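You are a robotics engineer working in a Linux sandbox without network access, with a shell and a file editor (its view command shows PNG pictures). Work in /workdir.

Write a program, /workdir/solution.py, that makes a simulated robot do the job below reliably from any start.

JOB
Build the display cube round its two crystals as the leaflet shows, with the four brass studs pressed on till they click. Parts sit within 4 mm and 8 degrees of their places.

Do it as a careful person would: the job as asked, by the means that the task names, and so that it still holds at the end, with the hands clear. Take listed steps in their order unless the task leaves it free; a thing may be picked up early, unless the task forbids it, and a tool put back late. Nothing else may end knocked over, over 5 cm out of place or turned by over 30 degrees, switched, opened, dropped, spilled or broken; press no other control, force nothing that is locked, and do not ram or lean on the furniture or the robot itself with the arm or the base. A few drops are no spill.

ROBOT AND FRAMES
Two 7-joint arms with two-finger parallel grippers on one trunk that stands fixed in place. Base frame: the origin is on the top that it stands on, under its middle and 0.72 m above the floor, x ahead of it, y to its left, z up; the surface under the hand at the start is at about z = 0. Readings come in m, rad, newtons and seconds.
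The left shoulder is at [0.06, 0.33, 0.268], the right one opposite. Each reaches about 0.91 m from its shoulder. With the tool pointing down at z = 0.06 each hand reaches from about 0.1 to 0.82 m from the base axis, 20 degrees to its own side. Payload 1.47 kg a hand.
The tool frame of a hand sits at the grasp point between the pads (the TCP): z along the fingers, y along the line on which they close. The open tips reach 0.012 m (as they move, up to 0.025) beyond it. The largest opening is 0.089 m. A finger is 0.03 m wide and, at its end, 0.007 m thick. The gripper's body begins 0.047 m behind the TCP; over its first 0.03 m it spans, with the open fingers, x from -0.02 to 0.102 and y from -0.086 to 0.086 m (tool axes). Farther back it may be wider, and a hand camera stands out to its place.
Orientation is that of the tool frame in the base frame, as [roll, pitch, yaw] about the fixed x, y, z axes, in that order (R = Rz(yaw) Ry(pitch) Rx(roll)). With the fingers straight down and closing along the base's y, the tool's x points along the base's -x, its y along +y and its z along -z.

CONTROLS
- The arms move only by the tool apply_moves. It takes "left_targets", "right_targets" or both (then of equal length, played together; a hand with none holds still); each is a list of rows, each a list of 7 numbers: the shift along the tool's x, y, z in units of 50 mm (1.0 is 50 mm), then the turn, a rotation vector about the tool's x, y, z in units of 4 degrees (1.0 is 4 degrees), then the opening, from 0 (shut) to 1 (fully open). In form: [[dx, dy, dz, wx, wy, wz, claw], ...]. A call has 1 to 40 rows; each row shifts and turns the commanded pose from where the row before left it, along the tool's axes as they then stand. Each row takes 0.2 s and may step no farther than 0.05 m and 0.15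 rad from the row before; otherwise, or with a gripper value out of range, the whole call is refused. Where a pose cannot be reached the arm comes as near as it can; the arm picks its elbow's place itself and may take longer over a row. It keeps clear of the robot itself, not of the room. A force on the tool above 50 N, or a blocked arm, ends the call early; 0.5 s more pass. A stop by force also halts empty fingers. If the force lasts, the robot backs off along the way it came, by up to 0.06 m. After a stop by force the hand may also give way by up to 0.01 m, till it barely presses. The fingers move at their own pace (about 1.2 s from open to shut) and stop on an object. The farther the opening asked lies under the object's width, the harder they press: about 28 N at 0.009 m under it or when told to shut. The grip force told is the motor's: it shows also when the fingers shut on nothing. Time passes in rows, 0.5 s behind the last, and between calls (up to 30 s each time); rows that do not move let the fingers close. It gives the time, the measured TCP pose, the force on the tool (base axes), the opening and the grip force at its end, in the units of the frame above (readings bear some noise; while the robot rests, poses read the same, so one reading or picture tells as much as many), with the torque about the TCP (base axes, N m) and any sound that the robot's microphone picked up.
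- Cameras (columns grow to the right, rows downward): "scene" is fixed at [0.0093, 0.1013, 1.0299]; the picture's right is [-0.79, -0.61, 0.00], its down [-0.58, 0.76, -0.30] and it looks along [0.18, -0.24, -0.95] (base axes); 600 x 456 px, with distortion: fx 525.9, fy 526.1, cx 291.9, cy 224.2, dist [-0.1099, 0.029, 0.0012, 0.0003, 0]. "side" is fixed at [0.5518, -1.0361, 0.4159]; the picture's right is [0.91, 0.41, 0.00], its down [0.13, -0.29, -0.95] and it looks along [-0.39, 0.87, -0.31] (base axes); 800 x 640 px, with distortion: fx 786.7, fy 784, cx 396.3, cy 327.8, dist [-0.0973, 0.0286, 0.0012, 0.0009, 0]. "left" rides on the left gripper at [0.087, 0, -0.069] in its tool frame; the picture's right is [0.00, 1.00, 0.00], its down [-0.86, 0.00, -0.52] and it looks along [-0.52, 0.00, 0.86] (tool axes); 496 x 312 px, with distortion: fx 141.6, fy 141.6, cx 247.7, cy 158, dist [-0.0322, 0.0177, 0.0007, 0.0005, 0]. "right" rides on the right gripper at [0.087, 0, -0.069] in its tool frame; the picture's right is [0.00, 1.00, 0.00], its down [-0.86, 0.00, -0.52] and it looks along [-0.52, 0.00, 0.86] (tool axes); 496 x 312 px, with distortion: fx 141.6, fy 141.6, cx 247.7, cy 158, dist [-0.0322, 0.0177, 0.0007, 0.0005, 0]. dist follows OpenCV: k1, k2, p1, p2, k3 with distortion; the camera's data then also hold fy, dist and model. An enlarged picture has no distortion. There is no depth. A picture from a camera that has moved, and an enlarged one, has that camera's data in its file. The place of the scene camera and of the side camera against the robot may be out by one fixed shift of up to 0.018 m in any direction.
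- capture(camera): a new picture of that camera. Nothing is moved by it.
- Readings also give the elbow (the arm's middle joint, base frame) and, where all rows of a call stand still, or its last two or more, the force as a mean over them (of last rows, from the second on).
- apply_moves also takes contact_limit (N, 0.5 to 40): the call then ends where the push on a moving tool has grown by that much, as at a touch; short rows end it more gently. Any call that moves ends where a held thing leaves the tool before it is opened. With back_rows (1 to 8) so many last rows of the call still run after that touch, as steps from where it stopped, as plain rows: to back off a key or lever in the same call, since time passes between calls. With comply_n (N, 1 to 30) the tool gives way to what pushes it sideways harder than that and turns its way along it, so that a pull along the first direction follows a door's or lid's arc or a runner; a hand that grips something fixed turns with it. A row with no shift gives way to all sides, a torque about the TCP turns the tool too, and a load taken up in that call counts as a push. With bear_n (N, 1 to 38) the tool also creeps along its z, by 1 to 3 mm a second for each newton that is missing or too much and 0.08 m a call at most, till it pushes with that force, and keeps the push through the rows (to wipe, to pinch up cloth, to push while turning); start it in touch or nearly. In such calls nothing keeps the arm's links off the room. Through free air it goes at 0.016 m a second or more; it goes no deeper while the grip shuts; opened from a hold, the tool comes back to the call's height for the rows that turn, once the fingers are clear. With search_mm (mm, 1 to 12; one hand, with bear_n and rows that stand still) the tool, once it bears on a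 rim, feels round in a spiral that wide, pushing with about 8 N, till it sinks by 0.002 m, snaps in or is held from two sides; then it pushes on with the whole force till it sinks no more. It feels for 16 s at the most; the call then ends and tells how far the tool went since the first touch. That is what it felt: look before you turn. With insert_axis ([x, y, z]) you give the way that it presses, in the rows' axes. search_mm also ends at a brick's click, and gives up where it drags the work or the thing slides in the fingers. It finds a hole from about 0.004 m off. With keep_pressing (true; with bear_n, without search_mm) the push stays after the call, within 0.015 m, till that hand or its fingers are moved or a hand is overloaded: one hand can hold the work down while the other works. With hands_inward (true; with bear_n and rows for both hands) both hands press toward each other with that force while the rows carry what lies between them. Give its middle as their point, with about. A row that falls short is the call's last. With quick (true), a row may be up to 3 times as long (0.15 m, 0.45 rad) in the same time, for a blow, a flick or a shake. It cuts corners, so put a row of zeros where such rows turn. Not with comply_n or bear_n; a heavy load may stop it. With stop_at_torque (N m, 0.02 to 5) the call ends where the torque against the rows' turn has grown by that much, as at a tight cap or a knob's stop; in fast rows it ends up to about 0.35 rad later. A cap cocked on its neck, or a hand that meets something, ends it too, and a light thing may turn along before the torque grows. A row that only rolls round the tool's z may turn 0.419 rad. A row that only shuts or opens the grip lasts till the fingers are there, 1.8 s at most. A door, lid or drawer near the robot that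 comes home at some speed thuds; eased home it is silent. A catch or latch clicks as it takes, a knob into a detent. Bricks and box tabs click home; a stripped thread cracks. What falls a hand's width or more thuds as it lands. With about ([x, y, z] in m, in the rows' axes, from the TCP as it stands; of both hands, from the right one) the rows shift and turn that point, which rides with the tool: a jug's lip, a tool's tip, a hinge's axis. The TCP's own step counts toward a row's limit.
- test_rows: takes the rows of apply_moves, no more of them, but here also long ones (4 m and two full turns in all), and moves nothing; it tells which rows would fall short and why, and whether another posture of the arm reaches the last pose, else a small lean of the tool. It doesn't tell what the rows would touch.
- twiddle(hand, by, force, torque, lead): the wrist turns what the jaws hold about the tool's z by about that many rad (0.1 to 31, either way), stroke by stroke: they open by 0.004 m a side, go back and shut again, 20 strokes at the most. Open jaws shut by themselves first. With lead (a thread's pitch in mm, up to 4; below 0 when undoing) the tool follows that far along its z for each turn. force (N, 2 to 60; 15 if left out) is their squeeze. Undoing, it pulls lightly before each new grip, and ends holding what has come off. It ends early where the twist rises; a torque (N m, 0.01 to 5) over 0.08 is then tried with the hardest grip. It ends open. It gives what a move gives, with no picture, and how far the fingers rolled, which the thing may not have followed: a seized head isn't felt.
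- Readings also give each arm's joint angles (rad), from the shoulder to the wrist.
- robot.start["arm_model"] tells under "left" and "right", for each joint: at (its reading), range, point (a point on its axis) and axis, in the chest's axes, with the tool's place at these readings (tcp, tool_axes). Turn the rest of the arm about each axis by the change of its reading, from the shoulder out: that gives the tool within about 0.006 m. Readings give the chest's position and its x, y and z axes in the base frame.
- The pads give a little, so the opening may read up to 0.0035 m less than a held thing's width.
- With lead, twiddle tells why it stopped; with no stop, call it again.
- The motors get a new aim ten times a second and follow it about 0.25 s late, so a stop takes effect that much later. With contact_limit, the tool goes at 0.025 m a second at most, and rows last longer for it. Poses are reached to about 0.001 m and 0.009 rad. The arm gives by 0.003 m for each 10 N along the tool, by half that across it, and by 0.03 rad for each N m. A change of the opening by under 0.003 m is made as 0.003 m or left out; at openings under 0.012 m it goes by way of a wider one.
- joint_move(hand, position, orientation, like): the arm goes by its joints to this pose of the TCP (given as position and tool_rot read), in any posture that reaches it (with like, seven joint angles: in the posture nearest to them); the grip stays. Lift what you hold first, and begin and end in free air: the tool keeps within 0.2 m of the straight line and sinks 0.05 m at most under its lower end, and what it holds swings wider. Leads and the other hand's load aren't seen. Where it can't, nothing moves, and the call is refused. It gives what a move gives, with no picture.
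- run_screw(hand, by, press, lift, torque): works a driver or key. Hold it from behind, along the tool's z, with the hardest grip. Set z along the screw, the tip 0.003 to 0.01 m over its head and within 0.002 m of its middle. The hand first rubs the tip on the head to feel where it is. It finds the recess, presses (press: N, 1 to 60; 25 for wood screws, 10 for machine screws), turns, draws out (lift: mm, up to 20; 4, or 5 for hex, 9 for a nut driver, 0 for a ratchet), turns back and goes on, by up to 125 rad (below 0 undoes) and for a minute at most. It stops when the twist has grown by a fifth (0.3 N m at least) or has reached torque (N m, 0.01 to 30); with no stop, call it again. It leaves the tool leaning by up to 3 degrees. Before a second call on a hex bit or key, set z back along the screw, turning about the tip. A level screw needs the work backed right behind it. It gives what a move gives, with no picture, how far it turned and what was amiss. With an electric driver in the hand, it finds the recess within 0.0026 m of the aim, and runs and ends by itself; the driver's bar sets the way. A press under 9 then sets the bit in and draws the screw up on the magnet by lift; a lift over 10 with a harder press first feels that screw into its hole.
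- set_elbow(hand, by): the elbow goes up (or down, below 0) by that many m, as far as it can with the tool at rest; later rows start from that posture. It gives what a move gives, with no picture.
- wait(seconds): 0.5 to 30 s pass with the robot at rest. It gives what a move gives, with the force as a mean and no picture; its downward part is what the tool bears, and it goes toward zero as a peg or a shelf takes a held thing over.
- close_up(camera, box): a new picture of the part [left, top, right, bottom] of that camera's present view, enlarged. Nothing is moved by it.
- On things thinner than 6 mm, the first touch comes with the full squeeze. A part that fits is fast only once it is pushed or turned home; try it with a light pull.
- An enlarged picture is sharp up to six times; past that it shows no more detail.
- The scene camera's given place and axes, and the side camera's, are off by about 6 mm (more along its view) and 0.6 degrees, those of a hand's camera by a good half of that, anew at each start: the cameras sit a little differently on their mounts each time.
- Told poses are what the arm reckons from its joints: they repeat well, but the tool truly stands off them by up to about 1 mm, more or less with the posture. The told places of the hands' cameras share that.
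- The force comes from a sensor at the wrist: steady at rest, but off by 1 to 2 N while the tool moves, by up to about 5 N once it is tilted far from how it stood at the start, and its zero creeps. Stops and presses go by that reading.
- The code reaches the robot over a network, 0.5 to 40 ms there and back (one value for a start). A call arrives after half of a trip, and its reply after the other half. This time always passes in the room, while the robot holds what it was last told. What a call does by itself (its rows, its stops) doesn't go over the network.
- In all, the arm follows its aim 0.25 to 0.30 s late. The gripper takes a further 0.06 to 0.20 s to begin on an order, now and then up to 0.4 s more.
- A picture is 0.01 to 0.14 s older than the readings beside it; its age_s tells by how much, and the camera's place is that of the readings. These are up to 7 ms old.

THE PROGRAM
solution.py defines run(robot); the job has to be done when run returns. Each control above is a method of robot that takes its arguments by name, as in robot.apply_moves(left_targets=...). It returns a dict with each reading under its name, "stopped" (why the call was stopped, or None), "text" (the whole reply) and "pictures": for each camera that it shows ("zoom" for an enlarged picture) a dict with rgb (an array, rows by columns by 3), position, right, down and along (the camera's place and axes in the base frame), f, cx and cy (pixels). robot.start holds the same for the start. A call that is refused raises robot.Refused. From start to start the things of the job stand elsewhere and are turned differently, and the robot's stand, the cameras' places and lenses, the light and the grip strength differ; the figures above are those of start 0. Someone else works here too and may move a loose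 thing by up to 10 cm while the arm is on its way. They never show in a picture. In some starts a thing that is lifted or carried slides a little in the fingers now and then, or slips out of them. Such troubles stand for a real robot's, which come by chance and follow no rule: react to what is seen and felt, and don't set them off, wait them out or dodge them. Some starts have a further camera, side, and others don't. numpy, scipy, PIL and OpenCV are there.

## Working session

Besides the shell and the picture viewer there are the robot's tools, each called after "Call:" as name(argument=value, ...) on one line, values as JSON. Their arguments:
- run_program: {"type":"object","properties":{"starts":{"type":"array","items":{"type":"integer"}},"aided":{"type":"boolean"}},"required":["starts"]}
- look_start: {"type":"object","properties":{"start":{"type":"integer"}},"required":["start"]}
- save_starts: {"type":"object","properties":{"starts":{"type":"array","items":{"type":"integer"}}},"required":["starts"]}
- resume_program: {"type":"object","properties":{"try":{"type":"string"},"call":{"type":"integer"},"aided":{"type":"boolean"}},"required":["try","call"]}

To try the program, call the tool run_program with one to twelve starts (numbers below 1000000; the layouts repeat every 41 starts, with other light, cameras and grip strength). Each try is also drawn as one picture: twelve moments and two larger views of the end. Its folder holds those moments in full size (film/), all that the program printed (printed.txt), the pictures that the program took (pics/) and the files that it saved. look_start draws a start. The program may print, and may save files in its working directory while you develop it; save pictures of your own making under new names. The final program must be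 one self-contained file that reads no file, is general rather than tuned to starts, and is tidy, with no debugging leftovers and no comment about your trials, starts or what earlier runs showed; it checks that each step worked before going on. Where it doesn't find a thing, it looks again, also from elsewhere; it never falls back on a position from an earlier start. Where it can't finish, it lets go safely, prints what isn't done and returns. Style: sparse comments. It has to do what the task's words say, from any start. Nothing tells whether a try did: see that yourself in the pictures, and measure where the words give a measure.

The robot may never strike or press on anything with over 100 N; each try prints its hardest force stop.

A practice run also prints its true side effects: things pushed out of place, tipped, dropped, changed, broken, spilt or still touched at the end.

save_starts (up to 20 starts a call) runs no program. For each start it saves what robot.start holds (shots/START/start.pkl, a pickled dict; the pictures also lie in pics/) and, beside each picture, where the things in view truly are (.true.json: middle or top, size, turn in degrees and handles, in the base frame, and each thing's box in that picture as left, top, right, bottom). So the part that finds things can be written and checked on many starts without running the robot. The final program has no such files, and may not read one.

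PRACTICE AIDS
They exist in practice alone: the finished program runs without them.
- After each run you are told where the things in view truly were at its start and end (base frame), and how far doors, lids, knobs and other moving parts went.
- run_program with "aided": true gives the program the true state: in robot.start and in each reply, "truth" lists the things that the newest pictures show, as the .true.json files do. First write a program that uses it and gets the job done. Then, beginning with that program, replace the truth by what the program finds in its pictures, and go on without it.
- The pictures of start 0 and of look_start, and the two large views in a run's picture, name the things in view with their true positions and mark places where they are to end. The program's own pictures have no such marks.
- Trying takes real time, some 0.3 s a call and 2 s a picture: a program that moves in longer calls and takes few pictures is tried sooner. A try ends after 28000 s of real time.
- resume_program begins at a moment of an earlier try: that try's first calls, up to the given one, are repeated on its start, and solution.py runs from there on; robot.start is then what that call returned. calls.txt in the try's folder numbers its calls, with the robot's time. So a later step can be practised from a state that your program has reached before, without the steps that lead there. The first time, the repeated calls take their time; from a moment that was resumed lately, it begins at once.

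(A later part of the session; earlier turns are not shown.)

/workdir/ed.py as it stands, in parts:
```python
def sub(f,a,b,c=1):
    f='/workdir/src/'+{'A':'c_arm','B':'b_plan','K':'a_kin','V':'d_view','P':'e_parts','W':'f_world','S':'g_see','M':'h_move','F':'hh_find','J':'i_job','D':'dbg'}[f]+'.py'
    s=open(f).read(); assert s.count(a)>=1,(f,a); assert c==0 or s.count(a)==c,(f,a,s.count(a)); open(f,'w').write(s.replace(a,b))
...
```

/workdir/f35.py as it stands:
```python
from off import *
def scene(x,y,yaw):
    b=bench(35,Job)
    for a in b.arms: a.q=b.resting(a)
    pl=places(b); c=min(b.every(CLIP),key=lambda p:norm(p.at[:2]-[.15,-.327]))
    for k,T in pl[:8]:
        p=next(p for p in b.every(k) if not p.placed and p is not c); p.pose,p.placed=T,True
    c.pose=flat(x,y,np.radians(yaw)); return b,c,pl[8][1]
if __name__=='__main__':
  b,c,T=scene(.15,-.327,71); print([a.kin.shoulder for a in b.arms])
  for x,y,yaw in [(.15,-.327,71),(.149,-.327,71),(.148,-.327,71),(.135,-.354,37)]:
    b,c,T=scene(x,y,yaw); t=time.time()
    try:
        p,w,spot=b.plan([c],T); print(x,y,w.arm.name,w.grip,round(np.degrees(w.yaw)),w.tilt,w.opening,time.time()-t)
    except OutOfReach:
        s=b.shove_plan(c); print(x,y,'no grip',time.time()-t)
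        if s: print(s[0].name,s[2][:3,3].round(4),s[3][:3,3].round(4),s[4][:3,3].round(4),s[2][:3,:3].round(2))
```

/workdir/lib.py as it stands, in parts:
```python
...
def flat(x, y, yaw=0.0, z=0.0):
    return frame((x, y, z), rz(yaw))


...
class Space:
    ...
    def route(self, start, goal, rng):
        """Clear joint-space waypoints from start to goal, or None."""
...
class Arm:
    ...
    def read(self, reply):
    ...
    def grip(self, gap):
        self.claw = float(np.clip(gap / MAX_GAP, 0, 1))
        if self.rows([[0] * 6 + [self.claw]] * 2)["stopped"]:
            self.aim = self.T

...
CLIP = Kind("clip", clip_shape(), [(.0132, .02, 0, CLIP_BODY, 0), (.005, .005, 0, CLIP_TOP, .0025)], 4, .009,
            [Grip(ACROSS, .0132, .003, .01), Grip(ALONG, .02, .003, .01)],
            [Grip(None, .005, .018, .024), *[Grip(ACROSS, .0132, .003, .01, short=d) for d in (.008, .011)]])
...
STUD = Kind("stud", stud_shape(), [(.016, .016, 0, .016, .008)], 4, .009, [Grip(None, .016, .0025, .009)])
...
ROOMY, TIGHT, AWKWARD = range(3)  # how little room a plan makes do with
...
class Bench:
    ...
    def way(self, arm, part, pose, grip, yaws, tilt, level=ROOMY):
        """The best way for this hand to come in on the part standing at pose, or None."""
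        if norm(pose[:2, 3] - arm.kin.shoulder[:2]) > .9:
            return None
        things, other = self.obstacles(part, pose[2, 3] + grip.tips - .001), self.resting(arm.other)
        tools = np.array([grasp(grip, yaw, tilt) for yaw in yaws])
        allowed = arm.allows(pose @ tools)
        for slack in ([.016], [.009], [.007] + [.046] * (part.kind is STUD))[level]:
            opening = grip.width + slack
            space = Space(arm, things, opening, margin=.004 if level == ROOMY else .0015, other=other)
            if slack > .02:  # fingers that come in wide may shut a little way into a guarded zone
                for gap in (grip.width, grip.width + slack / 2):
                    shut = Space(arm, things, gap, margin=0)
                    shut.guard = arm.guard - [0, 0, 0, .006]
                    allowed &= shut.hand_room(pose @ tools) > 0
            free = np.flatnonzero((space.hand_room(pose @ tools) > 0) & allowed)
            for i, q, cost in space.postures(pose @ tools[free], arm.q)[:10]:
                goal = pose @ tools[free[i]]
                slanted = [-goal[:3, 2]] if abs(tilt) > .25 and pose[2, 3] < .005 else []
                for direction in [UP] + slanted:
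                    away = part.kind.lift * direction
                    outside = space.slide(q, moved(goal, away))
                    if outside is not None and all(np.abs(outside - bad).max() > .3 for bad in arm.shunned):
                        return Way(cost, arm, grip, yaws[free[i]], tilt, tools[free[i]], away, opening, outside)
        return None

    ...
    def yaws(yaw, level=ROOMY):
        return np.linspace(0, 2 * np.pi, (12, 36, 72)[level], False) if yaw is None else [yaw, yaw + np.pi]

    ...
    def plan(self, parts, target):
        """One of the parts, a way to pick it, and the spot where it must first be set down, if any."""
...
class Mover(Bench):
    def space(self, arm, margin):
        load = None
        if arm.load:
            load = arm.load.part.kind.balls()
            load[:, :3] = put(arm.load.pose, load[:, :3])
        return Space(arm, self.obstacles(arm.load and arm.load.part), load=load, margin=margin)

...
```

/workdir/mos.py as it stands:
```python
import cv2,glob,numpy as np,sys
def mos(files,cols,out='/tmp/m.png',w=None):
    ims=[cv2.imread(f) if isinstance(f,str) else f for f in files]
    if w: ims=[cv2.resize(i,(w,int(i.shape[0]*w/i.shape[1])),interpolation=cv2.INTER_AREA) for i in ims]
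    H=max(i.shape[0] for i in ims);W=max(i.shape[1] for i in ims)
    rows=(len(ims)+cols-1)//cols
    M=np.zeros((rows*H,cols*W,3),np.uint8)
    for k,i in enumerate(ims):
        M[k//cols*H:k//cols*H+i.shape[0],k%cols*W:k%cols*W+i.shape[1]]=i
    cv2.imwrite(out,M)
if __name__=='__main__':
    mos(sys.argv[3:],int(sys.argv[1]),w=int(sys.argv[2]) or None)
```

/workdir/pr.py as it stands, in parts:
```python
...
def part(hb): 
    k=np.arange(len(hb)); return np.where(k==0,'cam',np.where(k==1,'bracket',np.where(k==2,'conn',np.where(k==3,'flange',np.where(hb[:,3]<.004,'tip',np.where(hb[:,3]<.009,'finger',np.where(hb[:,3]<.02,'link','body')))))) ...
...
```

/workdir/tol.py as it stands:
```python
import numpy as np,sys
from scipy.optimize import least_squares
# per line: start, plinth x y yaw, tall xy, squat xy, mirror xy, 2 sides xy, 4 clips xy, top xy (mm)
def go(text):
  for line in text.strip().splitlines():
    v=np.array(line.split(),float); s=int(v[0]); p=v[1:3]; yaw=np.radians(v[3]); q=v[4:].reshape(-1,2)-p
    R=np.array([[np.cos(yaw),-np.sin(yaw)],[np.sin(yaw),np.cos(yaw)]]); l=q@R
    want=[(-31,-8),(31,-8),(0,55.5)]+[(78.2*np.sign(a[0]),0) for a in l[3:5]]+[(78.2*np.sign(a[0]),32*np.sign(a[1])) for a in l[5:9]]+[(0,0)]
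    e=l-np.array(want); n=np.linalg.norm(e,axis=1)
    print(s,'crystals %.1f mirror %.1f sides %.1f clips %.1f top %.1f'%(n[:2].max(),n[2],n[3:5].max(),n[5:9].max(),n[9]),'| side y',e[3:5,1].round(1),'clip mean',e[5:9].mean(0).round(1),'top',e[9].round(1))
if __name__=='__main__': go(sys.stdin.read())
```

```bash
cd /workdir && cat > f35b.py <<'E'
from f35 import *
b,c,T=scene(.15,-.327,71)
g0=b.arms[0].guard.copy()
for shrink in (0,.003):
  for a in b.arms: a.guard=g0-[0,0,0,shrink]
  for yaw in (60,66,71,76,82):
    row=[]
    for x in (.144,.146,.148,.15,.152):
        c.pose=flat(x,-.326,np.radians(yaw))
        w=next((w for tilt in (.8,.95,1.1,.65) for g in [*CLIP.spare_grips[::-1],*CLIP.grips] for w in [b.way(b.arms[1],c,c.pose,g,b.yaws(g.yaw,AWKWARD),tilt,AWKWARD)] if w),None)
        row.append('%.2f/%.0f/%.0f'%(w.tilt,w.grip.short*1e3,w.grip.width*1e3) if w else '   -   ')
    print(shrink,yaw,row,flush=True)
E
time timeout 200 python3 f35b.py; grep -h -A7 -E "^pick clip 0 right 1.1" runs/034_start158/log.txt runs/030_start35/log.txt | cut -c1-200; grep -h -A12 "shove clip" runs/029_start76/log.txt | cut -c1-200; grep -rh -c shove runs/03[1-4]*/log.txt | sort | uniq -c; grep -l "^shove" runs/03[1-4]*/log.txt
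```

```text
0 60 ['   -   ', '   -   ', '   -   ', '1.10/11/13', '0.80/11/13']
0 66 ['   -   ', '   -   ', '1.10/11/13', '0.95/11/13', '0.80/11/13']
0 71 ['   -   ', '   -   ', '1.10/11/13', '0.80/11/13', '0.80/11/13']
0 76 ['   -   ', '1.10/11/13', '0.95/11/13', '0.80/11/13', '0.80/11/13']
0 82 ['1.10/11/13', '0.95/11/13', '0.80/11/13', '0.80/11/13', '0.80/11/13']
0.003 60 ['   -   ', '1.10/11/13', '0.95/11/13', '0.80/11/13', '0.80/11/13']
0.003 66 ['1.10/11/13', '0.95/11/13', '0.80/11/13', '0.80/11/13', '0.80/11/13']
0.003 71 ['1.10/11/13', '0.80/11/13', '0.80/11/13', '0.80/11/13', '0.80/11/13']
0.003 76 ['0.95/11/13', '0.80/11/13', '0.80/11/13', '0.80/11/13', '0.80/11/13']
0.003 82 ['0.80/11/13', '0.80/11/13', '0.80/11/13', '0.80/11/13', '0.80/11/13']
pick clip 0 right 1.1 0.0132 0.009 relay [] 532.5
  sight clip [148.4 -326.9 -0.0 | 0.0 0.0 70.4] off [0.8 -0.6 -0.0 | 0.0 0.0 -0.5] 0.69 0.87 
  gap 0.0132 [ 0.5  0.5 -0.1] [0.3 -0.2 0.2 | 0.0 0.2 0.1] None
  grip [-0.7 -0.1 0.0 | 0.0 0.0 -0.0] 0.83 
  lifted 0.0132 [ 0.5  0.4 -0.4] None
  load -0.2 0.78 0.0132 
  set down [0.1 0.1 -0.1 | -0.0 -0.0 -0.2] [0.2 1.  0.6] stopped in row 12 (right hand): the force on the tool changed by as much as was asked; the commanded pose now lies on the row's line, as far al
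pick clip 0 right 0 0.0132 0.016  [] 565.1
--
pick clip 0 right 1.1 0.0132 0.009 relay [] 904.6
  sight clip [148.0 -326.8 -0.0 | 0.0 0.0 71.2] off [-1.1 -0.7 -0.0 | 0.0 0.0 0.8] 0.72 0.84 TRUE[ 0.5 -2.   0. ] t0
  gap 0.0127 [-1.2 -1.1 -0.6] [1.1 0.4 0.2 | 0.1 -0.0 0.0] None
  grip [0.5 -0.1 -0.0 | 0.0 -0.0 0.0] 0.82 TRUE[ 0.6 -1.6  0. ] t0
  lifted 0.0127 [-1.6 -0.7 -1.1] None
  load 0.0 0.85 0.0127 TRUE[-0.1 -1.3 -0.1] t0
  set down [0.4 0.2 -0.5 | 0.0 -0.2 0.1] [-0.6 -0.9 -0.3] stopped in row 11 (right hand): the force on the tool changed by as much as was asked; the commanded pose now lies on the row's line, as far a
pick clip 0 right 0 0.0132 0.016  [] 942.5
shove clip right [148.5 -325.4 0.0 | 0.0 -0.0 70.8] [168.8 -292.8 26.0 | -180.0 -63.0 -170.0] [168.8 -374.7 26.0 | -180.0 -63.0 -170.0]
  shoved [169.3 -369.2 25.8 | -179.9 -63.0 -169.9] [ 0.8  0.5 -2.1] None
LOST the clip is not where it was
  TRUTH clip [((0.134, -0.358, 0.015), 0), ((0.23, 0.028, 0.133), 0), ((0.231, -0.125, 0.133), 1), ((0.293, 0.028, 0.133), 0)]
  examine clip [(0, 0.04), (90, 0.03), (90, 0.04)] [140.7 -374.4 0.0 | 0.0 0.0 -67.6] TRUE[-17.7   0.    5. ] t0
outlook right [345.2 -437.8 376.2 | -165.2 0.5 89.5] 4 17 600.4
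  guess 0.26 0 [135.1 -355.7 0.0 | 0.0 0.0 -146.8] TRUE[ 2.2  1.3 -0. ] t0
  examine clip [(0, 0.82), (90, 0.25), (90, 0.24)] [135.2 -356.5 0.0 | 0.0 -0.0 35.1] TRUE[-1.9 -0.6 -0. ] t0
     43 0
      1 2
runs/031_start120/log.txt
real	0m4.541s
user	0m4.531s
sys	0m0.082s
```

```bash
cd /workdir && cp -r src src_bak9 && grep -n "AWKWARD\|\[level\]" src/[a-k]*_*.py | cut -c1-170
```

```text
src/f_world.py:7:ROOMY, TIGHT, AWKWARD = range(3)  # how little room a plan makes do with
src/f_world.py:83:        for slack in ([.016], [.009], [.007] + [.046] * (part.kind is STUD))[level]:
src/f_world.py:104:        return np.linspace(0, 2 * np.pi, (12, 36, 72)[level], False) if yaw is None else [yaw, yaw + np.pi]
src/f_world.py:109:        for tilt in kind.all_tilts if relay or level == AWKWARD else kind.tilts:
src/f_world.py:166:        for level in (ROOMY, TIGHT, AWKWARD):
src/f_world.py:179:        for level in (ROOMY, TIGHT, AWKWARD):
src/f_world.py:192:            for level, arm in [(level, arm) for level in (ROOMY, TIGHT, AWKWARD) for arm in self.builders]:
src/i_job.py:486:            if spots and self.in_reach(part, AWKWARD):
```

```bash
cd /workdir && python3 - <<'E'
from ed import *
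sub(W,'''ROOMY, TIGHT, AWKWARD = range(3)  # how little room a plan makes do with
''','''# How little room a plan makes do with; each level past AWKWARD tries a millimetre closer to the arms' feet.
LEVELS = range(6)
ROOMY, TIGHT, AWKWARD = LEVELS[:3]
''')
sub(W,'''        for slack in ([.016], [.009], [.007] + [.046] * (part.kind is STUD))[level]:
''','''        for slack in ([.016], [.009], [.007] + [.046] * (part.kind is STUD))[min(level, AWKWARD)]:
''')
sub(W,'''margin=.004 if level == ROOMY else .0015, other=other)
''','''margin=.004 if level == ROOMY else .0015, other=other)
            space.guard = arm.guard - [0, 0, 0, .001 * max(level - AWKWARD, 0)]
''')
sub(W,'''        return np.linspace(0, 2 * np.pi, (12, 36, 72)[level], False) if yaw is None else [yaw, yaw + np.pi]
''','''        count = (12, 36, 72)[min(level, AWKWARD)]
        return np.linspace(0, 2 * np.pi, count, False) if yaw is None else [yaw, yaw + np.pi]
''')
sub(W,'relay or level == AWKWARD else','relay or level >= AWKWARD else')
s=open('src/f_world.py').read(); assert s.count('        for level in (ROOMY, TIGHT, AWKWARD):\n')==2
open('src/f_world.py','w').write(s.replace('        for level in (ROOMY, TIGHT, AWKWARD):\n','        for level in LEVELS:\n'))
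E
./final.sh final_e.py; cp final_e.py lib.py; diff final_d.py final_e.py; awk 'length>120{print FILENAME": "FNR": "length}' final_e.py; python3 lint.py final_e.py
cat > f35c.py <<'E'
from f35 import *
for x,y,yaw in [(.15,-.327,71),(.147,-.326,71),(.146,-.326,66),(.144,-.326,71),(.135,-.354,37)]:
    b,c,T=scene(x,y,yaw); t=time.time()
    try:
        p,w,spot=b.plan([c],T); print(x,y,w.arm.name,w.grip.short,round(np.degrees(w.yaw)),w.tilt,w.opening,'route',b.space(w.arm,.006).route(w.arm.q,w.posture,b.rng) is not None,time.time()-t,flush=True)
    except OutOfReach: print(x,y,'no grip',time.time()-t)
E
timeout 120 python3 f35c.py
```

```text
1083c1083,1085
< ROOMY, TIGHT, AWKWARD = range(3)  # how little room a plan makes do with
---
> # How little room a plan makes do with; each level past AWKWARD tries a millimetre closer to the arms' feet.
> LEVELS = range(6)
> ROOMY, TIGHT, AWKWARD = LEVELS[:3]
1159c1161
<         for slack in ([.016], [.009], [.007] + [.046] * (part.kind is STUD))[level]:
---
>         for slack in ([.016], [.009], [.007] + [.046] * (part.kind is STUD))[min(level, AWKWARD)]:
1161a1164
>             space.guard = arm.guard - [0, 0, 0, .001 * max(level - AWKWARD, 0)]
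1180c1183,1184
<         return np.linspace(0, 2 * np.pi, (12, 36, 72)[level], False) if yaw is None else [yaw, yaw + np.pi]
---
>         count = (12, 36, 72)[min(level, AWKWARD)]
>         return np.linspace(0, 2 * np.pi, count, False) if yaw is None else [yaw, yaw + np.pi]
1185c1189
<         for tilt in kind.all_tilts if relay or level == AWKWARD else kind.tilts:
---
>         for tilt in kind.all_tilts if relay or level >= AWKWARD else kind.tilts:
1242c1246
<         for level in (ROOMY, TIGHT, AWKWARD):
---
>         for level in LEVELS:
1255c1259
<         for level in (ROOMY, TIGHT, AWKWARD):
---
>         for level in LEVELS:
unused sweep score 817
unused sweep count 817
unused def run
0.15 -0.327 right 0.011 270 0.8 0.022199999999999998 route True 5.261520624160767
0.147 -0.326 right 0.011 270 1.1 0.022199999999999998 route True 6.993391513824463
0.146 -0.326 right 0.011 270 1.1 0.0202 route True 11.334997653961182
0.144 -0.326 right 0.011 270 1.1 0.0202 route True 9.239025354385376
0.135 -0.354 no grip 7.21544885635376
```

```bash
cd /workdir && cp final_e.py solution.py && python3 -c "import solution"
```

```text
(no output)
```

Call:
run_program(starts=[206,207,208,209,210,211,212,213,214,215,216,240])

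```text
start 206: the program ran to its end; ended at 1069 s after 710 calls; force stops 0; side effects: none; picture: runs/053_start206/film.png
truly, at the start (base frame, m): cube plinth middle [0.211, 0.047, 0.02], turned 6.0 degrees; tall crystal middle [0.354, -0.08, 0.035], turned -35.0 degrees; squat crystal middle [0.137, 0.206, 0.022], turned 0.0 degrees; mirror pane middle [0.384, 0.391, 0.066], turned -85.0 degrees; side pane middle [0.232, 0.418, 0.065], turned -85.0 degrees; side pane middle [0.238, 0.339, 0.065], turned -85.0 degrees; chrome clip middle [0.303, 0.239, 0.015], turned 113.0 degrees; chrome clip middle [0.438, 0.033, 0.015], turned -45.0 degrees; chrome clip middle [0.214, -0.216, 0.015], turned 163.0 degrees; chrome clip middle [0.115, -0.167, 0.015], turned -81.0 degrees; top pane middle [0.431, -0.267, 0.014], turned 108.0 degrees; brass stud middle [0.378, 0.186, 0.008], turned 163.0 degrees; brass stud middle [0.219, -0.062, 0.008], turned 34.0 degrees; brass stud middle [0.356, 0.044, 0.008], turned -12.0 degrees; brass stud middle [0.072, 0.018, 0.008], turned -73.0 degrees; pane holder middle [0.285, 0.383, 0.014], turned -85.0 degrees
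truly, at the end (base frame, m): cube plinth middle [0.211, 0.047, 0.02], turned 6.0 degrees; tall crystal middle [0.18, 0.036, 0.053], turned 62.0 degrees; squat crystal middle [0.243, 0.042, 0.04], turned 36.0 degrees; mirror pane middle [0.204, 0.103, 0.074], turned -174.0 degrees; side pane middle [0.288, 0.055, 0.073], turned 6.0 degrees; side pane middle [0.133, 0.039, 0.073], turned -174.0 degrees; chrome clip middle [0.129, 0.071, 0.133], turned -173.0 degrees; chrome clip middle [0.285, 0.087, 0.133], turned 7.0 degrees; chrome clip middle [0.136, 0.007, 0.133], turned 6.0 degrees; chrome clip middle [0.292, 0.023, 0.133], turned 7.0 degrees; top pane middle [0.21, 0.046, 0.148], turned 6.0 degrees; brass stud middle [0.292, 0.023, 0.147], turned 142.0 degrees; brass stud middle [0.129, 0.071, 0.147], turned 73.0 degrees; brass stud middle [0.285, 0.087, 0.147], turned -36.0 degrees; short branch middle [0.232, -0.668, 0.037], turned 90.0 degrees; short branch middle [0.232, -0.752, 0.037], turned -90.0 degrees
the side pane has slipped out of the fingers
the side pane is not where it was
the side pane is not where it was
the side pane is not where it was
the top pane is not where it was
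the cube is built

start 207: the program ran to its end; ended at 850 s after 594 calls; force stops 0; side effects: none; picture: runs/053_start207/film.png
truly, at the start (base frame, m): cube plinth middle [0.314, -0.094, 0.02], turned -88.0 degrees; tall crystal middle [0.444, 0.029, 0.035], turned 174.0 degrees; squat crystal middle [0.428, -0.202, 0.022], turned 88.0 degrees; mirror pane middle [0.419, 0.167, 0.066], turned -94.0 degrees; side pane middle [0.272, 0.219, 0.065], turned -94.0 degrees; side pane middle [0.266, 0.139, 0.065], turned -94.0 degrees; chrome clip middle [0.289, -0.228, 0.015], turned -150.0 degrees; chrome clip middle [0.286, -0.313, 0.015], turned -169.0 degrees; chrome clip middle [0.173, -0.099, 0.015], turned -174.0 degrees; chrome clip middle [0.268, -0.431, 0.015], turned -39.0 degrees; top pane middle [0.419, -0.372, 0.014], turned 88.0 degrees; brass stud middle [0.102, -0.06, 0.008], turned -44.0 degrees; brass stud middle [0.022, -0.217, 0.008], turned 159.0 degrees; brass stud middle [0.066, -0.12, 0.008], turned -167.0 degrees; brass stud middle [0.223, -0.249, 0.008], turned -24.0 degrees; display cube leaflet middle [0.596, -0.1, 0.133], turned -90.0 degrees
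truly, at the end (base frame, m): cube plinth middle [0.314, -0.094, 0.02], turned -88.0 degrees; tall crystal middle [0.305, -0.062, 0.053], turned 116.0 degrees; squat crystal middle [0.307, -0.126, 0.04], turned -2.0 degrees; mirror pane middle [0.37, -0.092, 0.074], turned -89.0 degrees; side pane middle [0.316, -0.172, 0.073], turned -89.0 degrees; side pane middle [0.312, -0.016, 0.073], turned -89.0 degrees; chrome clip middle [0.344, -0.015, 0.133], turned -89.0 degrees; chrome clip middle [0.284, -0.173, 0.133], turned -89.0 degrees; chrome clip middle [0.28, -0.017, 0.133], turned -89.0 degrees; chrome clip middle [0.348, -0.171, 0.133], turned 91.0 degrees; top pane middle [0.313, -0.094, 0.148], turned 92.0 degrees; brass stud middle [0.28, -0.017, 0.147], turned -45.0 degrees; brass stud middle [0.348, -0.171, 0.147], turned -168.0 degrees; brass stud middle [0.344, -0.015, 0.147], turned -105.0 degrees; brass stud middle [0.284, -0.173, 0.147], turned 158.0 degrees
the squat crystal is not where it was
the cube is built

start 208: the program ran to its end; ended at 1085 s after 828 calls; force stops 0; side effects: none; picture: runs/053_start208/film.png
truly, at the start (base frame, m): cube plinth middle [0.341, 0.237, 0.02], turned -92.0 degrees; tall crystal middle [0.454, 0.252, 0.035], turned -127.0 degrees; squat crystal middle [0.46, 0.403, 0.022], turned -169.0 degrees; mirror pane middle [0.355, 0.514, 0.066], turned -76.0 degrees; side pane middle [0.2, 0.517, 0.065], turned -76.0 degrees; side pane middle [0.219, 0.439, 0.065], turned -76.0 degrees; chrome clip middle [0.22, 0.236, 0.015], turned -114.0 degrees; chrome clip middle [0.387, -0.211, 0.015], turned -85.0 degrees; chrome clip middle [0.242, 0.024, 0.015], turned 18.0 degrees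; chrome clip middle [0.245, -0.108, 0.015], turned 27.0 degrees; top pane middle [0.375, 0.012, 0.014], turned 76.0 degrees; brass stud middle [0.195, 0.317, 0.008], turned -159.0 degrees; brass stud middle [0.217, -0.041, 0.008], turned 168.0 degrees; brass stud middle [0.236, 0.072, 0.008], turned -24.0 degrees; brass stud middle [0.05, 0.059, 0.008], turned 111.0 degrees; pane holder middle [0.258, 0.49, 0.014], turned -76.0 degrees
truly, at the end (base frame, m): cube plinth middle [0.34, 0.237, 0.02], turned -92.0 degrees; tall crystal middle [0.333, 0.267, 0.053], turned 140.0 degrees; squat crystal middle [0.331, 0.205, 0.04], turned 69.0 degrees; mirror pane middle [0.397, 0.235, 0.074], turned -92.0 degrees; side pane middle [0.338, 0.159, 0.073], turned -92.0 degrees; side pane middle [0.342, 0.315, 0.073], turned -92.0 degrees; chrome clip middle [0.306, 0.16, 0.133], turned -92.0 degrees; chrome clip middle [0.37, 0.158, 0.133], turned -92.0 degrees; chrome clip middle [0.31, 0.316, 0.133], turned -92.0 degrees; chrome clip middle [0.374, 0.314, 0.133], turned 88.0 degrees; top pane middle [0.34, 0.237, 0.148], turned 89.0 degrees; brass stud middle [0.306, 0.16, 0.147], turned 78.0 degrees; brass stud middle [0.374, 0.314, 0.147], turned 76.0 degrees; brass stud middle [0.31, 0.316, 0.147], turned -24.0 degrees; brass stud middle [0.37, 0.158, 0.147], turned 49.0 degrees; short branch middle [0.232, -0.652, 0.037], turned -90.0 degrees
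the plinth is not where it was
the stud is not where it was
the cube is built

start 209: the program ran to its end; ended at 1159 s after 791 calls; force stops 0; side effects: none; picture: runs/053_start209/film.png
truly, at the start (base frame, m): cube plinth middle [0.266, 0.317, 0.02], turned -80.0 degrees; tall crystal middle [0.436, 0.268, 0.035], turned -169.0 degrees; squat crystal middle [0.426, 0.438, 0.022], turned 134.0 degrees; mirror pane middle [0.337, 0.575, 0.066], turned -84.0 degrees; side pane middle [0.184, 0.599, 0.065], turned -84.0 degrees; side pane middle [0.192, 0.519, 0.065], turned -84.0 degrees; chrome clip middle [0.146, 0.259, 0.015], turned 180.0 degrees; chrome clip middle [0.105, 0.075, 0.015], turned -62.0 degrees; chrome clip middle [0.364, 0.16, 0.015], turned -157.0 degrees; chrome clip middle [0.22, 0.062, 0.015], turned -44.0 degrees; top pane middle [0.365, 0.018, 0.014], turned 0.0 degrees; brass stud middle [0.437, 0.321, 0.008], turned 0.0 degrees; brass stud middle [0.23, -0.084, 0.008], turned -96.0 degrees; brass stud middle [0.258, 0.124, 0.008], turned 61.0 degrees; brass stud middle [0.105, 0.204, 0.008], turned -76.0 degrees; display cube leaflet middle [0.582, 0.303, 0.133], turned -90.0 degrees
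truly, at the end (base frame, m): cube plinth middle [0.266, 0.317, 0.02], turned -80.0 degrees; tall crystal middle [0.252, 0.346, 0.053], turned -97.0 degrees; squat crystal middle [0.263, 0.286, 0.04], turned 115.0 degrees; mirror pane middle [0.321, 0.327, 0.074], turned 100.0 degrees; side pane middle [0.28, 0.24, 0.073], turned -80.0 degrees; side pane middle [0.252, 0.394, 0.073], turned -80.0 degrees; chrome clip middle [0.22, 0.389, 0.133], turned -80.0 degrees; chrome clip middle [0.248, 0.234, 0.133], turned -80.0 degrees; chrome clip middle [0.283, 0.4, 0.133], turned -80.0 degrees; chrome clip middle [0.311, 0.246, 0.133], turned 100.0 degrees; top pane middle [0.264, 0.317, 0.148], turned 100.0 degrees; brass stud middle [0.22, 0.389, 0.147], turned 151.0 degrees; brass stud middle [0.248, 0.234, 0.147], turned -56.0 degrees; brass stud middle [0.283, 0.4, 0.147], turned 121.0 degrees; brass stud middle [0.311, 0.246, 0.147], turned 55.0 degrees; short branch middle [0.232, -0.552, 0.037], turned -90.0 degrees
the clip has slipped out of the fingers
the clip is not where it was
the clip has slipped out of the fingers
the clip is not where it was
the cube is built

start 210: the program ran to its end; ended at 857 s after 609 calls; force stops 0; side effects: none; picture: runs/053_start210/film.png
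truly, at the start (base frame, m): cube plinth middle [0.312, 0.212, 0.02], turned -90.0 degrees; tall crystal middle [0.089, 0.151, 0.035], turned -127.0 degrees; squat crystal middle [0.437, 0.278, 0.022], turned -115.0 degrees; mirror pane middle [0.381, 0.443, 0.066], turned -103.0 degrees; side pane middle [0.244, 0.516, 0.065], turned -103.0 degrees; side pane middle [0.226, 0.438, 0.065], turned -103.0 degrees; chrome clip middle [0.304, 0.067, 0.015], turned -101.0 degrees; chrome clip middle [0.424, 0.222, 0.015], turned -7.0 degrees; chrome clip middle [0.256, 0.072, 0.015], turned -38.0 degrees; chrome clip middle [0.089, -0.178, 0.015], turned -126.0 degrees; top pane middle [0.364, -0.082, 0.014], turned 107.0 degrees; brass stud middle [0.138, -0.109, 0.008], turned 41.0 degrees; brass stud middle [0.176, 0.125, 0.008], turned 27.0 degrees; brass stud middle [0.205, 0.035, 0.008], turned 30.0 degrees; brass stud middle [0.371, 0.085, 0.008], turned 97.0 degrees; display cube leaflet middle [0.584, 0.176, 0.133], turned -91.0 degrees
truly, at the end (base frame, m): cube plinth middle [0.312, 0.212, 0.02], turned -90.0 degrees; tall crystal middle [0.303, 0.243, 0.053], turned -99.0 degrees; squat crystal middle [0.303, 0.181, 0.04], turned -85.0 degrees; mirror pane middle [0.368, 0.211, 0.074], turned -90.0 degrees; side pane middle [0.312, 0.134, 0.073], turned -90.0 degrees; side pane middle [0.312, 0.29, 0.073], turned -90.0 degrees; chrome clip middle [0.28, 0.134, 0.133], turned -90.0 degrees; chrome clip middle [0.343, 0.289, 0.133], turned 90.0 degrees; chrome clip middle [0.279, 0.29, 0.133], turned 89.0 degrees; chrome clip middle [0.344, 0.134, 0.133], turned 90.0 degrees; top pane middle [0.311, 0.212, 0.148], turned 90.0 degrees; brass stud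 middle [0.28, 0.134, 0.147], turned 40.0 degrees; brass stud middle [0.279, 0.29, 0.147], turned 24.0 degrees; brass stud middle [0.343, 0.289, 0.147], turned 29.0 degrees; brass stud middle [0.344, 0.134, 0.147], turned 158.0 degrees; short branch middle [0.232, -0.652, 0.037], turned -90.0 degrees
the cube is built

start 211: the program ran to its end; ended at 1101 s after 732 calls; force stops 0; side effects: none; picture: runs/053_start211/film.png
truly, at the start (base frame, m): cube plinth middle [0.312, -0.1, 0.02], turned -90.0 degrees; tall crystal middle [0.185, -0.181, 0.035], turned 78.0 degrees; squat crystal middle [0.294, -0.28, 0.022], turned -89.0 degrees; mirror pane middle [0.395, 0.212, 0.066], turned -77.0 degrees; side pane middle [0.24, 0.217, 0.065], turned -77.0 degrees; side pane middle [0.258, 0.139, 0.065], turned -77.0 degrees; chrome clip middle [0.449, -0.057, 0.015], turned -123.0 degrees; chrome clip middle [0.429, -0.357, 0.015], turned -74.0 degrees; chrome clip middle [0.329, -0.36, 0.015], turned 62.0 degrees; chrome clip middle [0.156, -0.473, 0.015], turned 29.0 degrees; top pane middle [0.313, -0.533, 0.014], turned 0.0 degrees; brass stud middle [0.096, -0.035, 0.008], turned 110.0 degrees; brass stud middle [0.062, -0.151, 0.008], turned -110.0 degrees; brass stud middle [0.103, -0.107, 0.008], turned 31.0 degrees; brass stud middle [0.184, -0.325, 0.008], turned 36.0 degrees; short branch middle [0.232, -0.868, 0.037], turned 90.0 degrees
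truly, at the end (base frame, m): cube plinth middle [0.312, -0.1, 0.02], turned -90.0 degrees; tall crystal middle [0.303, -0.069, 0.053], turned -134.0 degrees; squat crystal middle [0.303, -0.13, 0.04], turned 121.0 degrees; mirror pane middle [0.368, -0.1, 0.074], turned -90.0 degrees; side pane middle [0.312, -0.178, 0.073], turned -90.0 degrees; side pane middle [0.312, -0.022, 0.073], turned -90.0 degrees; chrome clip middle [0.28, -0.177, 0.133], turned -91.0 degrees; chrome clip middle [0.345, -0.022, 0.133], turned -90.0 degrees; chrome clip middle [0.281, -0.022, 0.133], turned 90.0 degrees; chrome clip middle [0.344, -0.177, 0.133], turned 90.0 degrees; top pane middle [0.313, -0.1, 0.148], turned 90.0 degrees; brass stud middle [0.344, -0.177, 0.147], turned 80.0 degrees; brass stud middle [0.345, -0.022, 0.147], turned -49.0 degrees; brass stud middle [0.281, -0.022, 0.147], turned 62.0 degrees; brass stud middle [0.28, -0.177, 0.147], turned 4.0 degrees
the tall crystal has slipped out of the fingers
the tall crystal is not where it was
the tall crystal is not where it was
the tall crystal has slipped out of the fingers
the tall crystal is not where it was
the squat crystal is not where it was
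the cube is built

start 212: the program ran to its end; ended at 791 s after 568 calls; force stops 0; side effects: none; picture: runs/053_start212/film.png
truly, at the start (base frame, m): cube plinth middle [0.312, 0.1, 0.02], turned -90.0 degrees; tall crystal middle [0.147, 0.071, 0.035], turned -155.0 degrees; squat crystal middle [0.423, 0.169, 0.022], turned 66.0 degrees; mirror pane middle [0.376, 0.339, 0.066], turned -112.0 degrees; side pane middle [0.251, 0.431, 0.065], turned -112.0 degrees; side pane middle [0.222, 0.357, 0.065], turned -112.0 degrees; chrome clip middle [0.177, -0.148, 0.015], turned 85.0 degrees; chrome clip middle [0.441, 0.068, 0.015], turned -131.0 degrees; chrome clip middle [0.184, -0.081, 0.015], turned 68.0 degrees; chrome clip middle [0.281, -0.245, 0.015], turned -179.0 degrees; top pane middle [0.414, -0.159, 0.014], turned -91.0 degrees; brass stud middle [0.311, -0.037, 0.008], turned -76.0 degrees; brass stud middle [0.11, -0.03, 0.008], turned 8.0 degrees; brass stud middle [0.16, -0.271, 0.008], turned 144.0 degrees; brass stud middle [0.254, -0.198, 0.008], turned 40.0 degrees; display cube leaflet middle [0.596, 0.1, 0.133], turned -90.0 degrees
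truly, at the end (base frame, m): cube plinth middle [0.312, 0.1, 0.02], turned -90.0 degrees; tall crystal middle [0.303, 0.132, 0.053], turned -66.0 degrees; squat crystal middle [0.303, 0.069, 0.04], turned -23.0 degrees; mirror pane middle [0.368, 0.1, 0.074], turned -90.0 degrees; side pane middle [0.312, 0.022, 0.073], turned 90.0 degrees; side pane middle [0.312, 0.178, 0.073], turned -90.0 degrees; chrome clip middle [0.343, 0.022, 0.133], turned 90.0 degrees; chrome clip middle [0.279, 0.179, 0.133], turned -90.0 degrees; chrome clip middle [0.343, 0.179, 0.133], turned 90.0 degrees; chrome clip middle [0.279, 0.022, 0.133], turned -90.0 degrees; top pane middle [0.311, 0.1, 0.148], turned -90.0 degrees; brass stud middle [0.343, 0.179, 0.147], turned -43.0 degrees; brass stud middle [0.343, 0.022, 0.147], turned 36.0 degrees; brass stud middle [0.279, 0.022, 0.147], turned 144.0 degrees; brass stud middle [0.279, 0.179, 0.147], turned 71.0 degrees; short branch middle [0.232, -0.668, 0.037], turned 90.0 degrees
the cube is built

start 213: the program ran to its end; ended at 851 s after 613 calls; force stops 0; side effects: none; picture: runs/053_start213/film.png
truly, at the start (base frame, m): cube plinth middle [0.284, -0.089, 0.02], turned 178.0 degrees; tall crystal middle [0.443, -0.042, 0.035], turned -73.0 degrees; squat crystal middle [0.168, 0.076, 0.022], turned -18.0 degrees; mirror pane middle [0.446, 0.113, 0.066], turned -90.0 degrees; side pane middle [0.297, 0.154, 0.065], turned -90.0 degrees; side pane middle [0.296, 0.074, 0.065], turned -90.0 degrees; chrome clip middle [0.395, -0.192, 0.015], turned -146.0 degrees; chrome clip middle [0.113, -0.13, 0.015], turned 93.0 degrees; chrome clip middle [0.212, -0.231, 0.015], turned -127.0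 degrees; chrome clip middle [0.26, -0.197, 0.015], turned 116.0 degrees; top pane middle [0.386, -0.365, 0.014], turned -89.0 degrees; brass stud middle [0.113, -0.448, 0.008], turned -137.0 degrees; brass stud middle [0.209, -0.318, 0.008], turned 87.0 degrees; brass stud middle [0.195, -0.52, 0.008], turned 65.0 degrees; brass stud middle [0.295, -0.349, 0.008], turned -139.0 degrees; pane holder middle [0.346, 0.114, 0.014], turned -90.0 degrees
truly, at the end (base frame, m): cube plinth middle [0.284, -0.089, 0.02], turned 178.0 degrees; tall crystal middle [0.314, -0.082, 0.053], turned -45.0 degrees; squat crystal middle [0.252, -0.079, 0.04], turned 11.0 degrees; mirror pane middle [0.281, -0.145, 0.074], turned 178.0 degrees; side pane middle [0.206, -0.086, 0.073], turned -2.0 degrees; side pane middle [0.362, -0.092, 0.073], turned 178.0 degrees; chrome clip middle [0.363, -0.06, 0.133], turned 178.0 degrees; chrome clip middle [0.205, -0.118, 0.133], turned 178.0 degrees; chrome clip middle [0.36, -0.125, 0.133], turned 178.0 degrees; chrome clip middle [0.208, -0.054, 0.133], turned 178.0 degrees; top pane middle [0.284, -0.09, 0.148], turned -2.0 degrees; brass stud middle [0.208, -0.054, 0.147], turned 72.0 degrees; brass stud middle [0.205, -0.118, 0.147], turned 117.0 degrees; brass stud middle [0.36, -0.125, 0.147], turned -177.0 degrees; brass stud middle [0.363, -0.06, 0.147], turned 160.0 degrees
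the cube is built

start 214: the program ran to its end; ended at 785 s after 548 calls; force stops 0; side effects: none; picture: runs/053_start214/film.png
truly, at the start (base frame, m): cube plinth middle [0.238, 0.017, 0.02], turned -95.0 degrees; tall crystal middle [0.308, -0.18, 0.035], turned -137.0 degrees; squat crystal middle [0.44, -0.045, 0.022], turned -58.0 degrees; mirror pane middle [0.364, 0.263, 0.066], turned -102.0 degrees; side pane middle [0.225, 0.332, 0.065], turned -102.0 degrees; side pane middle [0.209, 0.254, 0.065], turned -102.0 degrees; chrome clip middle [0.355, -0.063, 0.015], turned 43.0 degrees; chrome clip middle [0.432, -0.218, 0.015], turned -113.0 degrees; chrome clip middle [0.189, -0.116, 0.015], turned 51.0 degrees; chrome clip middle [0.345, -0.106, 0.015], turned 134.0 degrees; top pane middle [0.312, -0.339, 0.014], turned -68.0 degrees; brass stud middle [0.428, -0.113, 0.008], turned -49.0 degrees; brass stud middle [0.199, -0.376, 0.008], turned -76.0 degrees; brass stud middle [0.353, 0.025, 0.008], turned -156.0 degrees; brass stud middle [0.452, 0.014, 0.008], turned 49.0 degrees; display cube leaflet middle [0.587, -0.013, 0.133], turned -89.0 degrees
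truly, at the end (base frame, m): cube plinth middle [0.238, 0.017, 0.02], turned -95.0 degrees; tall crystal middle [0.233, 0.049, 0.053], turned -171.0 degrees; squat crystal middle [0.228, -0.014, 0.04], turned -33.0 degrees; mirror pane middle [0.293, 0.012, 0.074], turned -95.0 degrees; side pane middle [0.231, -0.06, 0.073], turned -95.0 degrees; side pane middle [0.245, 0.095, 0.073], turned -95.0 degrees; chrome clip middle [0.213, 0.098, 0.133], turned 85.0 degrees; chrome clip middle [0.199, -0.057, 0.133], turned -95.0 degrees; chrome clip middle [0.263, -0.063, 0.133], turned 85.0 degrees; chrome clip middle [0.277, 0.092, 0.133], turned 85.0 degrees; top pane middle [0.237, 0.018, 0.148], turned -95.0 degrees; brass stud middle [0.277, 0.092, 0.147], turned -54.0 degrees; brass stud middle [0.263, -0.063, 0.147], turned 159.0 degrees; brass stud middle [0.199, -0.057, 0.147], turned -86.0 degrees; brass stud middle [0.213, 0.098, 0.147], turned 45.0 degrees; short branch middle [0.232, -0.768, 0.037], turned 90.0 degrees
the stud is not where it was
the cube is built

start 215: the program ran to its end; ended at 840 s after 546 calls; force stops 0; side effects: none; picture: runs/053_start215/film.png
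truly, at the start (base frame, m): cube plinth middle [0.273, 0.014, 0.02], turned 77.0 degrees; tall crystal middle [0.446, -0.041, 0.035], turned 29.0 degrees; squat crystal middle [0.426, 0.083, 0.022], turned -151.0 degrees; mirror pane middle [0.409, 0.249, 0.066], turned -102.0 degrees; side pane middle [0.27, 0.319, 0.065], turned -102.0 degrees; side pane middle [0.254, 0.241, 0.065], turned -102.0 degrees; chrome clip middle [0.148, 0.119, 0.015], turned 37.0 degrees; chrome clip middle [0.15, -0.078, 0.015], turned 29.0 degrees; chrome clip middle [0.169, -0.416, 0.015], turned 108.0 degrees; chrome clip middle [0.418, -0.138, 0.015], turned -31.0 degrees; top pane middle [0.32, -0.229, 0.014], turned -89.0 degrees; brass stud middle [0.068, -0.035, 0.008], turned -122.0 degrees; brass stud middle [0.154, -0.127, 0.008], turned -126.0 degrees; brass stud middle [0.106, -0.227, 0.008], turned -112.0 degrees; brass stud middle [0.397, -0.356, 0.008], turned -64.0 degrees; pane holder middle [0.311, 0.27, 0.014], turned -102.0 degrees
truly, at the end (base frame, m): cube plinth middle [0.273, 0.014, 0.02], turned 77.0 degrees; tall crystal middle [0.275, -0.018, 0.053], turned -44.0 degrees; squat crystal middle [0.288, 0.043, 0.04], turned 136.0 degrees; mirror pane middle [0.219, 0.026, 0.074], turned -102.0 degrees; side pane middle [0.29, 0.09, 0.073], turned 77.0 degrees; side pane middle [0.257, -0.063, 0.073], turned -103.0 degrees; chrome clip middle [0.226, -0.056, 0.133], turned 77.0 degrees; chrome clip middle [0.321, 0.083, 0.133], turned 77.0 degrees; chrome clip middle [0.259, 0.097, 0.133], turned 77.0 degrees; chrome clip middle [0.288, -0.069, 0.133], turned 77.0 degrees; top pane middle [0.273, 0.014, 0.148], turned -102.0 degrees; brass stud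 middle [0.288, -0.069, 0.147], turned -92.0 degrees; brass stud middle [0.226, -0.056, 0.147], turned 113.0 degrees; brass stud middle [0.259, 0.097, 0.147], turned 34.0 degrees; brass stud middle [0.321, 0.083, 0.147], turned -7.0 degrees; short branch middle [0.232, -0.768, 0.037], turned 90.0 degrees
the cube is built

start 216: the program ran to its end; ended at 1122 s after 749 calls; force stops 0; side effects: none; picture: runs/053_start216/film.png
truly, at the start (base frame, m): cube plinth middle [0.316, 0.22, 0.02], turned -95.0 degrees; tall crystal middle [0.376, 0.062, 0.035], turned -18.0 degrees; squat crystal middle [0.536, 0.454, 0.022], turned -94.0 degrees; mirror pane middle [0.421, 0.496, 0.066], turned -92.0 degrees; side pane middle [0.273, 0.542, 0.065], turned -92.0 degrees; side pane middle [0.269, 0.462, 0.065], turned -92.0 degrees; chrome clip middle [0.074, 0.124, 0.015], turned -86.0 degrees; chrome clip middle [0.138, 0.202, 0.015], turned 155.0 degrees; chrome clip middle [0.46, 0.08, 0.015], turned -118.0 degrees; chrome clip middle [0.185, 0.06, 0.015], turned 94.0 degrees; top pane middle [0.376, -0.08, 0.014], turned -79.0 degrees; brass stud middle [0.151, 0.144, 0.008], turned 69.0 degrees; brass stud middle [0.194, 0.253, 0.008], turned -132.0 degrees; brass stud middle [0.0, 0.097, 0.008], turned 178.0 degrees; brass stud middle [0.061, -0.08, 0.008], turned -100.0 degrees; pane holder middle [0.321, 0.5, 0.014], turned -92.0 degrees
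truly, at the end (base frame, m): cube plinth middle [0.316, 0.22, 0.02], turned -95.0 degrees; tall crystal middle [0.31, 0.251, 0.053], turned -52.0 degrees; squat crystal middle [0.305, 0.188, 0.04], turned 111.0 degrees; mirror pane middle [0.372, 0.215, 0.074], turned -95.0 degrees; side pane middle [0.308, 0.142, 0.073], turned 85.0 degrees; side pane middle [0.322, 0.297, 0.073], turned -95.0 degrees; chrome clip middle [0.34, 0.14, 0.133], turned -95.0 degrees; chrome clip middle [0.276, 0.145, 0.133], turned -95.0 degrees; chrome clip middle [0.354, 0.295, 0.133], turned -95.0 degrees; chrome clip middle [0.29, 0.3, 0.133], turned 84.0 degrees; top pane middle [0.315, 0.22, 0.148], turned -95.0 degrees; brass stud middle [0.29, 0.3, 0.147], turned 64.0 degrees; brass stud middle [0.276, 0.145, 0.147], turned 70.0 degrees; brass stud middle [0.354, 0.295, 0.147], turned -143.0 degrees; brass stud middle [0.34, 0.14, 0.147], turned -75.0 degrees; short branch middle [0.232, -0.652, 0.037], turned -90.0 degrees
the clip has slipped out of the fingers
the stud has slipped out of the fingers
the stud is not where it was
the stud is not where it was
the cube is built

start 240: the program ran to its end; ended at 1068 s after 710 calls; force stops 0; side effects: none; picture: runs/053_start240/film.png
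truly, at the start (base frame, m): cube plinth middle [0.262, -0.05, 0.02], turned -90.0 degrees; tall crystal middle [0.411, 0.016, 0.035], turned 20.0 degrees; squat crystal middle [0.13, -0.065, 0.022], turned -166.0 degrees; mirror pane middle [0.397, 0.212, 0.066], turned -88.0 degrees; side pane middle [0.246, 0.248, 0.065], turned -88.0 degrees; side pane middle [0.249, 0.168, 0.065], turned -88.0 degrees; chrome clip middle [0.212, -0.29, 0.015], turned 13.0 degrees; chrome clip middle [0.337, -0.18, 0.015], turned -68.0 degrees; chrome clip middle [0.15, -0.327, 0.015], turned 71.0 degrees; chrome clip middle [0.253, -0.193, 0.015], turned 173.0 degrees; top pane middle [0.339, -0.327, 0.014], turned 74.0 degrees; brass stud middle [0.147, -0.138, 0.008], turned 85.0 degrees; brass stud middle [0.138, 0.009, 0.008], turned 77.0 degrees; brass stud middle [-0.012, -0.143, 0.008], turned 4.0 degrees; brass stud middle [0.401, -0.076, 0.008], turned -138.0 degrees; display cube leaflet middle [0.546, -0.05, 0.133], turned -90.0 degrees
truly, at the end (base frame, m): cube plinth middle [0.262, -0.05, 0.02], turned -90.0 degrees; tall crystal middle [0.254, -0.019, 0.053], turned 80.0 degrees; squat crystal middle [0.254, -0.08, 0.04], turned 92.0 degrees; mirror pane middle [0.318, -0.05, 0.074], turned -90.0 degrees; side pane middle [0.262, -0.128, 0.073], turned -90.0 degrees; side pane middle [0.262, 0.028, 0.073], turned -90.0 degrees; chrome clip middle [0.231, -0.128, 0.133], turned 90.0 degrees; chrome clip middle [0.294, 0.028, 0.133], turned -90.0 degrees; chrome clip middle [0.294, -0.128, 0.133], turned -90.0 degrees; chrome clip middle [0.23, 0.028, 0.133], turned -90.0 degrees; top pane middle [0.263, -0.05, 0.148], turned 90.0 degrees; brass stud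 middle [0.23, 0.028, 0.147], turned -126.0 degrees; brass stud middle [0.294, -0.128, 0.147], turned 86.0 degrees; brass stud middle [0.231, -0.128, 0.147], turned 62.0 degrees; brass stud middle [0.294, 0.028, 0.147], turned -134.0 degrees
the tall crystal is not where it was
the squat crystal has slipped out of the fingers
the clip has slipped out of the fingers
the clip is not where it was
the cube is built
```

```bash
cd /workdir; python3 tol.py <<'E'
206 211 47 6 180 36 243 42 204 103 288 55 133 39 129 71 285 87 136 7 292 23 210 46
207 314 -94 -88 305 -62 307 -126 370 -92 316 -172 312 -16 344 -15 284 -173 280 -17 348 -171 313 -94
208 340 237 -92 333 267 331 205 397 235 338 159 342 315 306 160 370 158 310 316 374 314 340 237
209 266 317 -80 252 346 263 286 321 327 280 240 252 394 220 389 248 234 283 400 311 246 264 317
210 312 212 -90 303 243 303 181 368 211 312 134 312 290 280 134 343 289 279 290 344 134 311 212
211 312 -100 -90 303 -69 303 -130 368 -100 312 -178 312 -22 280 -177 345 -22 281 -22 344 -177 313 -100
212 312 100 -90 303 132 303 69 368 100 312 22 312 178 343 22 279 179 343 179 279 22 311 100
213 284 -89 178 314 -82 252 -79 281 -145 206 -86 362 -92 363 -60 205 -118 360 -125 208 -54 284 -90
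214 238 17 -95 233 49 228 -14 293 12 231 -60 245 95 213 98 199 -57 263 -63 277 92 237 18
215 273 14 77 275 -18 288 43 219 26 290 90 257 -63 226 -56 321 83 259 97 288 -69 273 14
216 316 220 -95 310 251 305 188 372 215 308 142 322 297 340 140 276 145 354 295 290 300 315 220
240 262 -50 -90 254 -19 254 -80 318 -50 262 -128 262 28 231 -128 294 28 294 -128 230 28 263 -50
E
python3 - <<'E'
import glob,os
fs=sorted(glob.glob('runs/053_start206/pics/*.png'),key=lambda f:int(os.path.basename(f).split('_')[0]))
open('/tmp/fs','w').write(' '.join(fs[-11:]+sorted(glob.glob('runs/053_start206/film/*'))[-1:]))
print(open('/tmp/fs').read())
E
python3 mos.py 4 400 $(cat /tmp/fs); cmp solution.py runs/053_start206/solution.py && echo same
```

```text
206 crystals 1.0 mirror 1.4 sides 0.8 clips 1.0 top 1.4 | side y [-0.1  0.2] clip mean [-0.5  0.1] top [-1.1 -0.9]
207 crystals 1.3 mirror 0.5 sides 0.7 clips 0.8 top 1.0 | side y [-0.7  0.7] clip mean [0. 0.] top [-0. -1.]
208 crystals 1.3 mirror 1.5 sides 0.7 clips 0.8 top 0.0 | side y [ 0.7 -0.7] clip mean [0. 0.] top [0. 0.]
209 crystals 1.0 mirror 0.5 sides 0.4 clips 1.1 top 2.0 | side y [ 0.4 -0.4] clip mean [-0.3 -0.4] top [-0.3 -2. ]
210 crystals 1.0 mirror 1.1 sides 0.2 clips 1.6 top 1.0 | side y [-0.  0.] clip mean [ 0.2 -0.5] top [-0. -1.]
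211 crystals 1.4 mirror 0.5 sides 0.2 clips 1.2 top 1.0 | side y [-0.  0.] clip mean [-0.5  0.5] top [0. 1.]
212 crystals 1.4 mirror 0.5 sides 0.2 clips 1.3 top 1.0 | side y [-0.  0.] clip mean [-0.5 -1. ] top [-0. -1.]
213 crystals 1.6 mirror 1.2 sides 0.3 clips 1.7 top 1.0 | side y [-0.3  0.3] clip mean [-0.   0.2] top [-0.  1.]
214 crystals 1.1 mirror 0.3 sides 0.9 clips 1.2 top 1.4 | side y [-0.3  0.2] clip mean [-0.5 -0. ] top [-0.9 -1.1]
215 crystals 1.2 mirror 0.5 sides 1.8 clips 2.0 top 0.0 | side y [ 0.5 -1.7] clip mean [-0.1 -0.5] top [0. 0.]
216 crystals 1.8 mirror 0.7 sides 1.2 clips 1.3 top 1.0 | side y [-1.2 -0.7] clip mean [ 0.1 -1. ] top [ 0.1 -1. ]
240 crystals 1.0 mirror 0.5 sides 0.2 clips 1.0 top 1.0 | side y [-0.  0.] clip mean [0.  0.3] top [0. 1.]
runs/053_start206/pics/711_zoom.png runs/053_start206/pics/719_zoom.png runs/053_start206/pics/730_zoom.png runs/053_start206/pics/733_zoom.png runs/053_start206/pics/737_zoom.png runs/053_start206/pics/740_zoom.png runs/053_start206/pics/741_zoom.png runs/053_start206/pics/743_zoom.png runs/053_start206/pics/744_zoom.png runs/053_start206/pics/753_zoom.png runs/053_start206/pics/763_zoom.png runs/053_start206/film/11_1069s.png
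same
```

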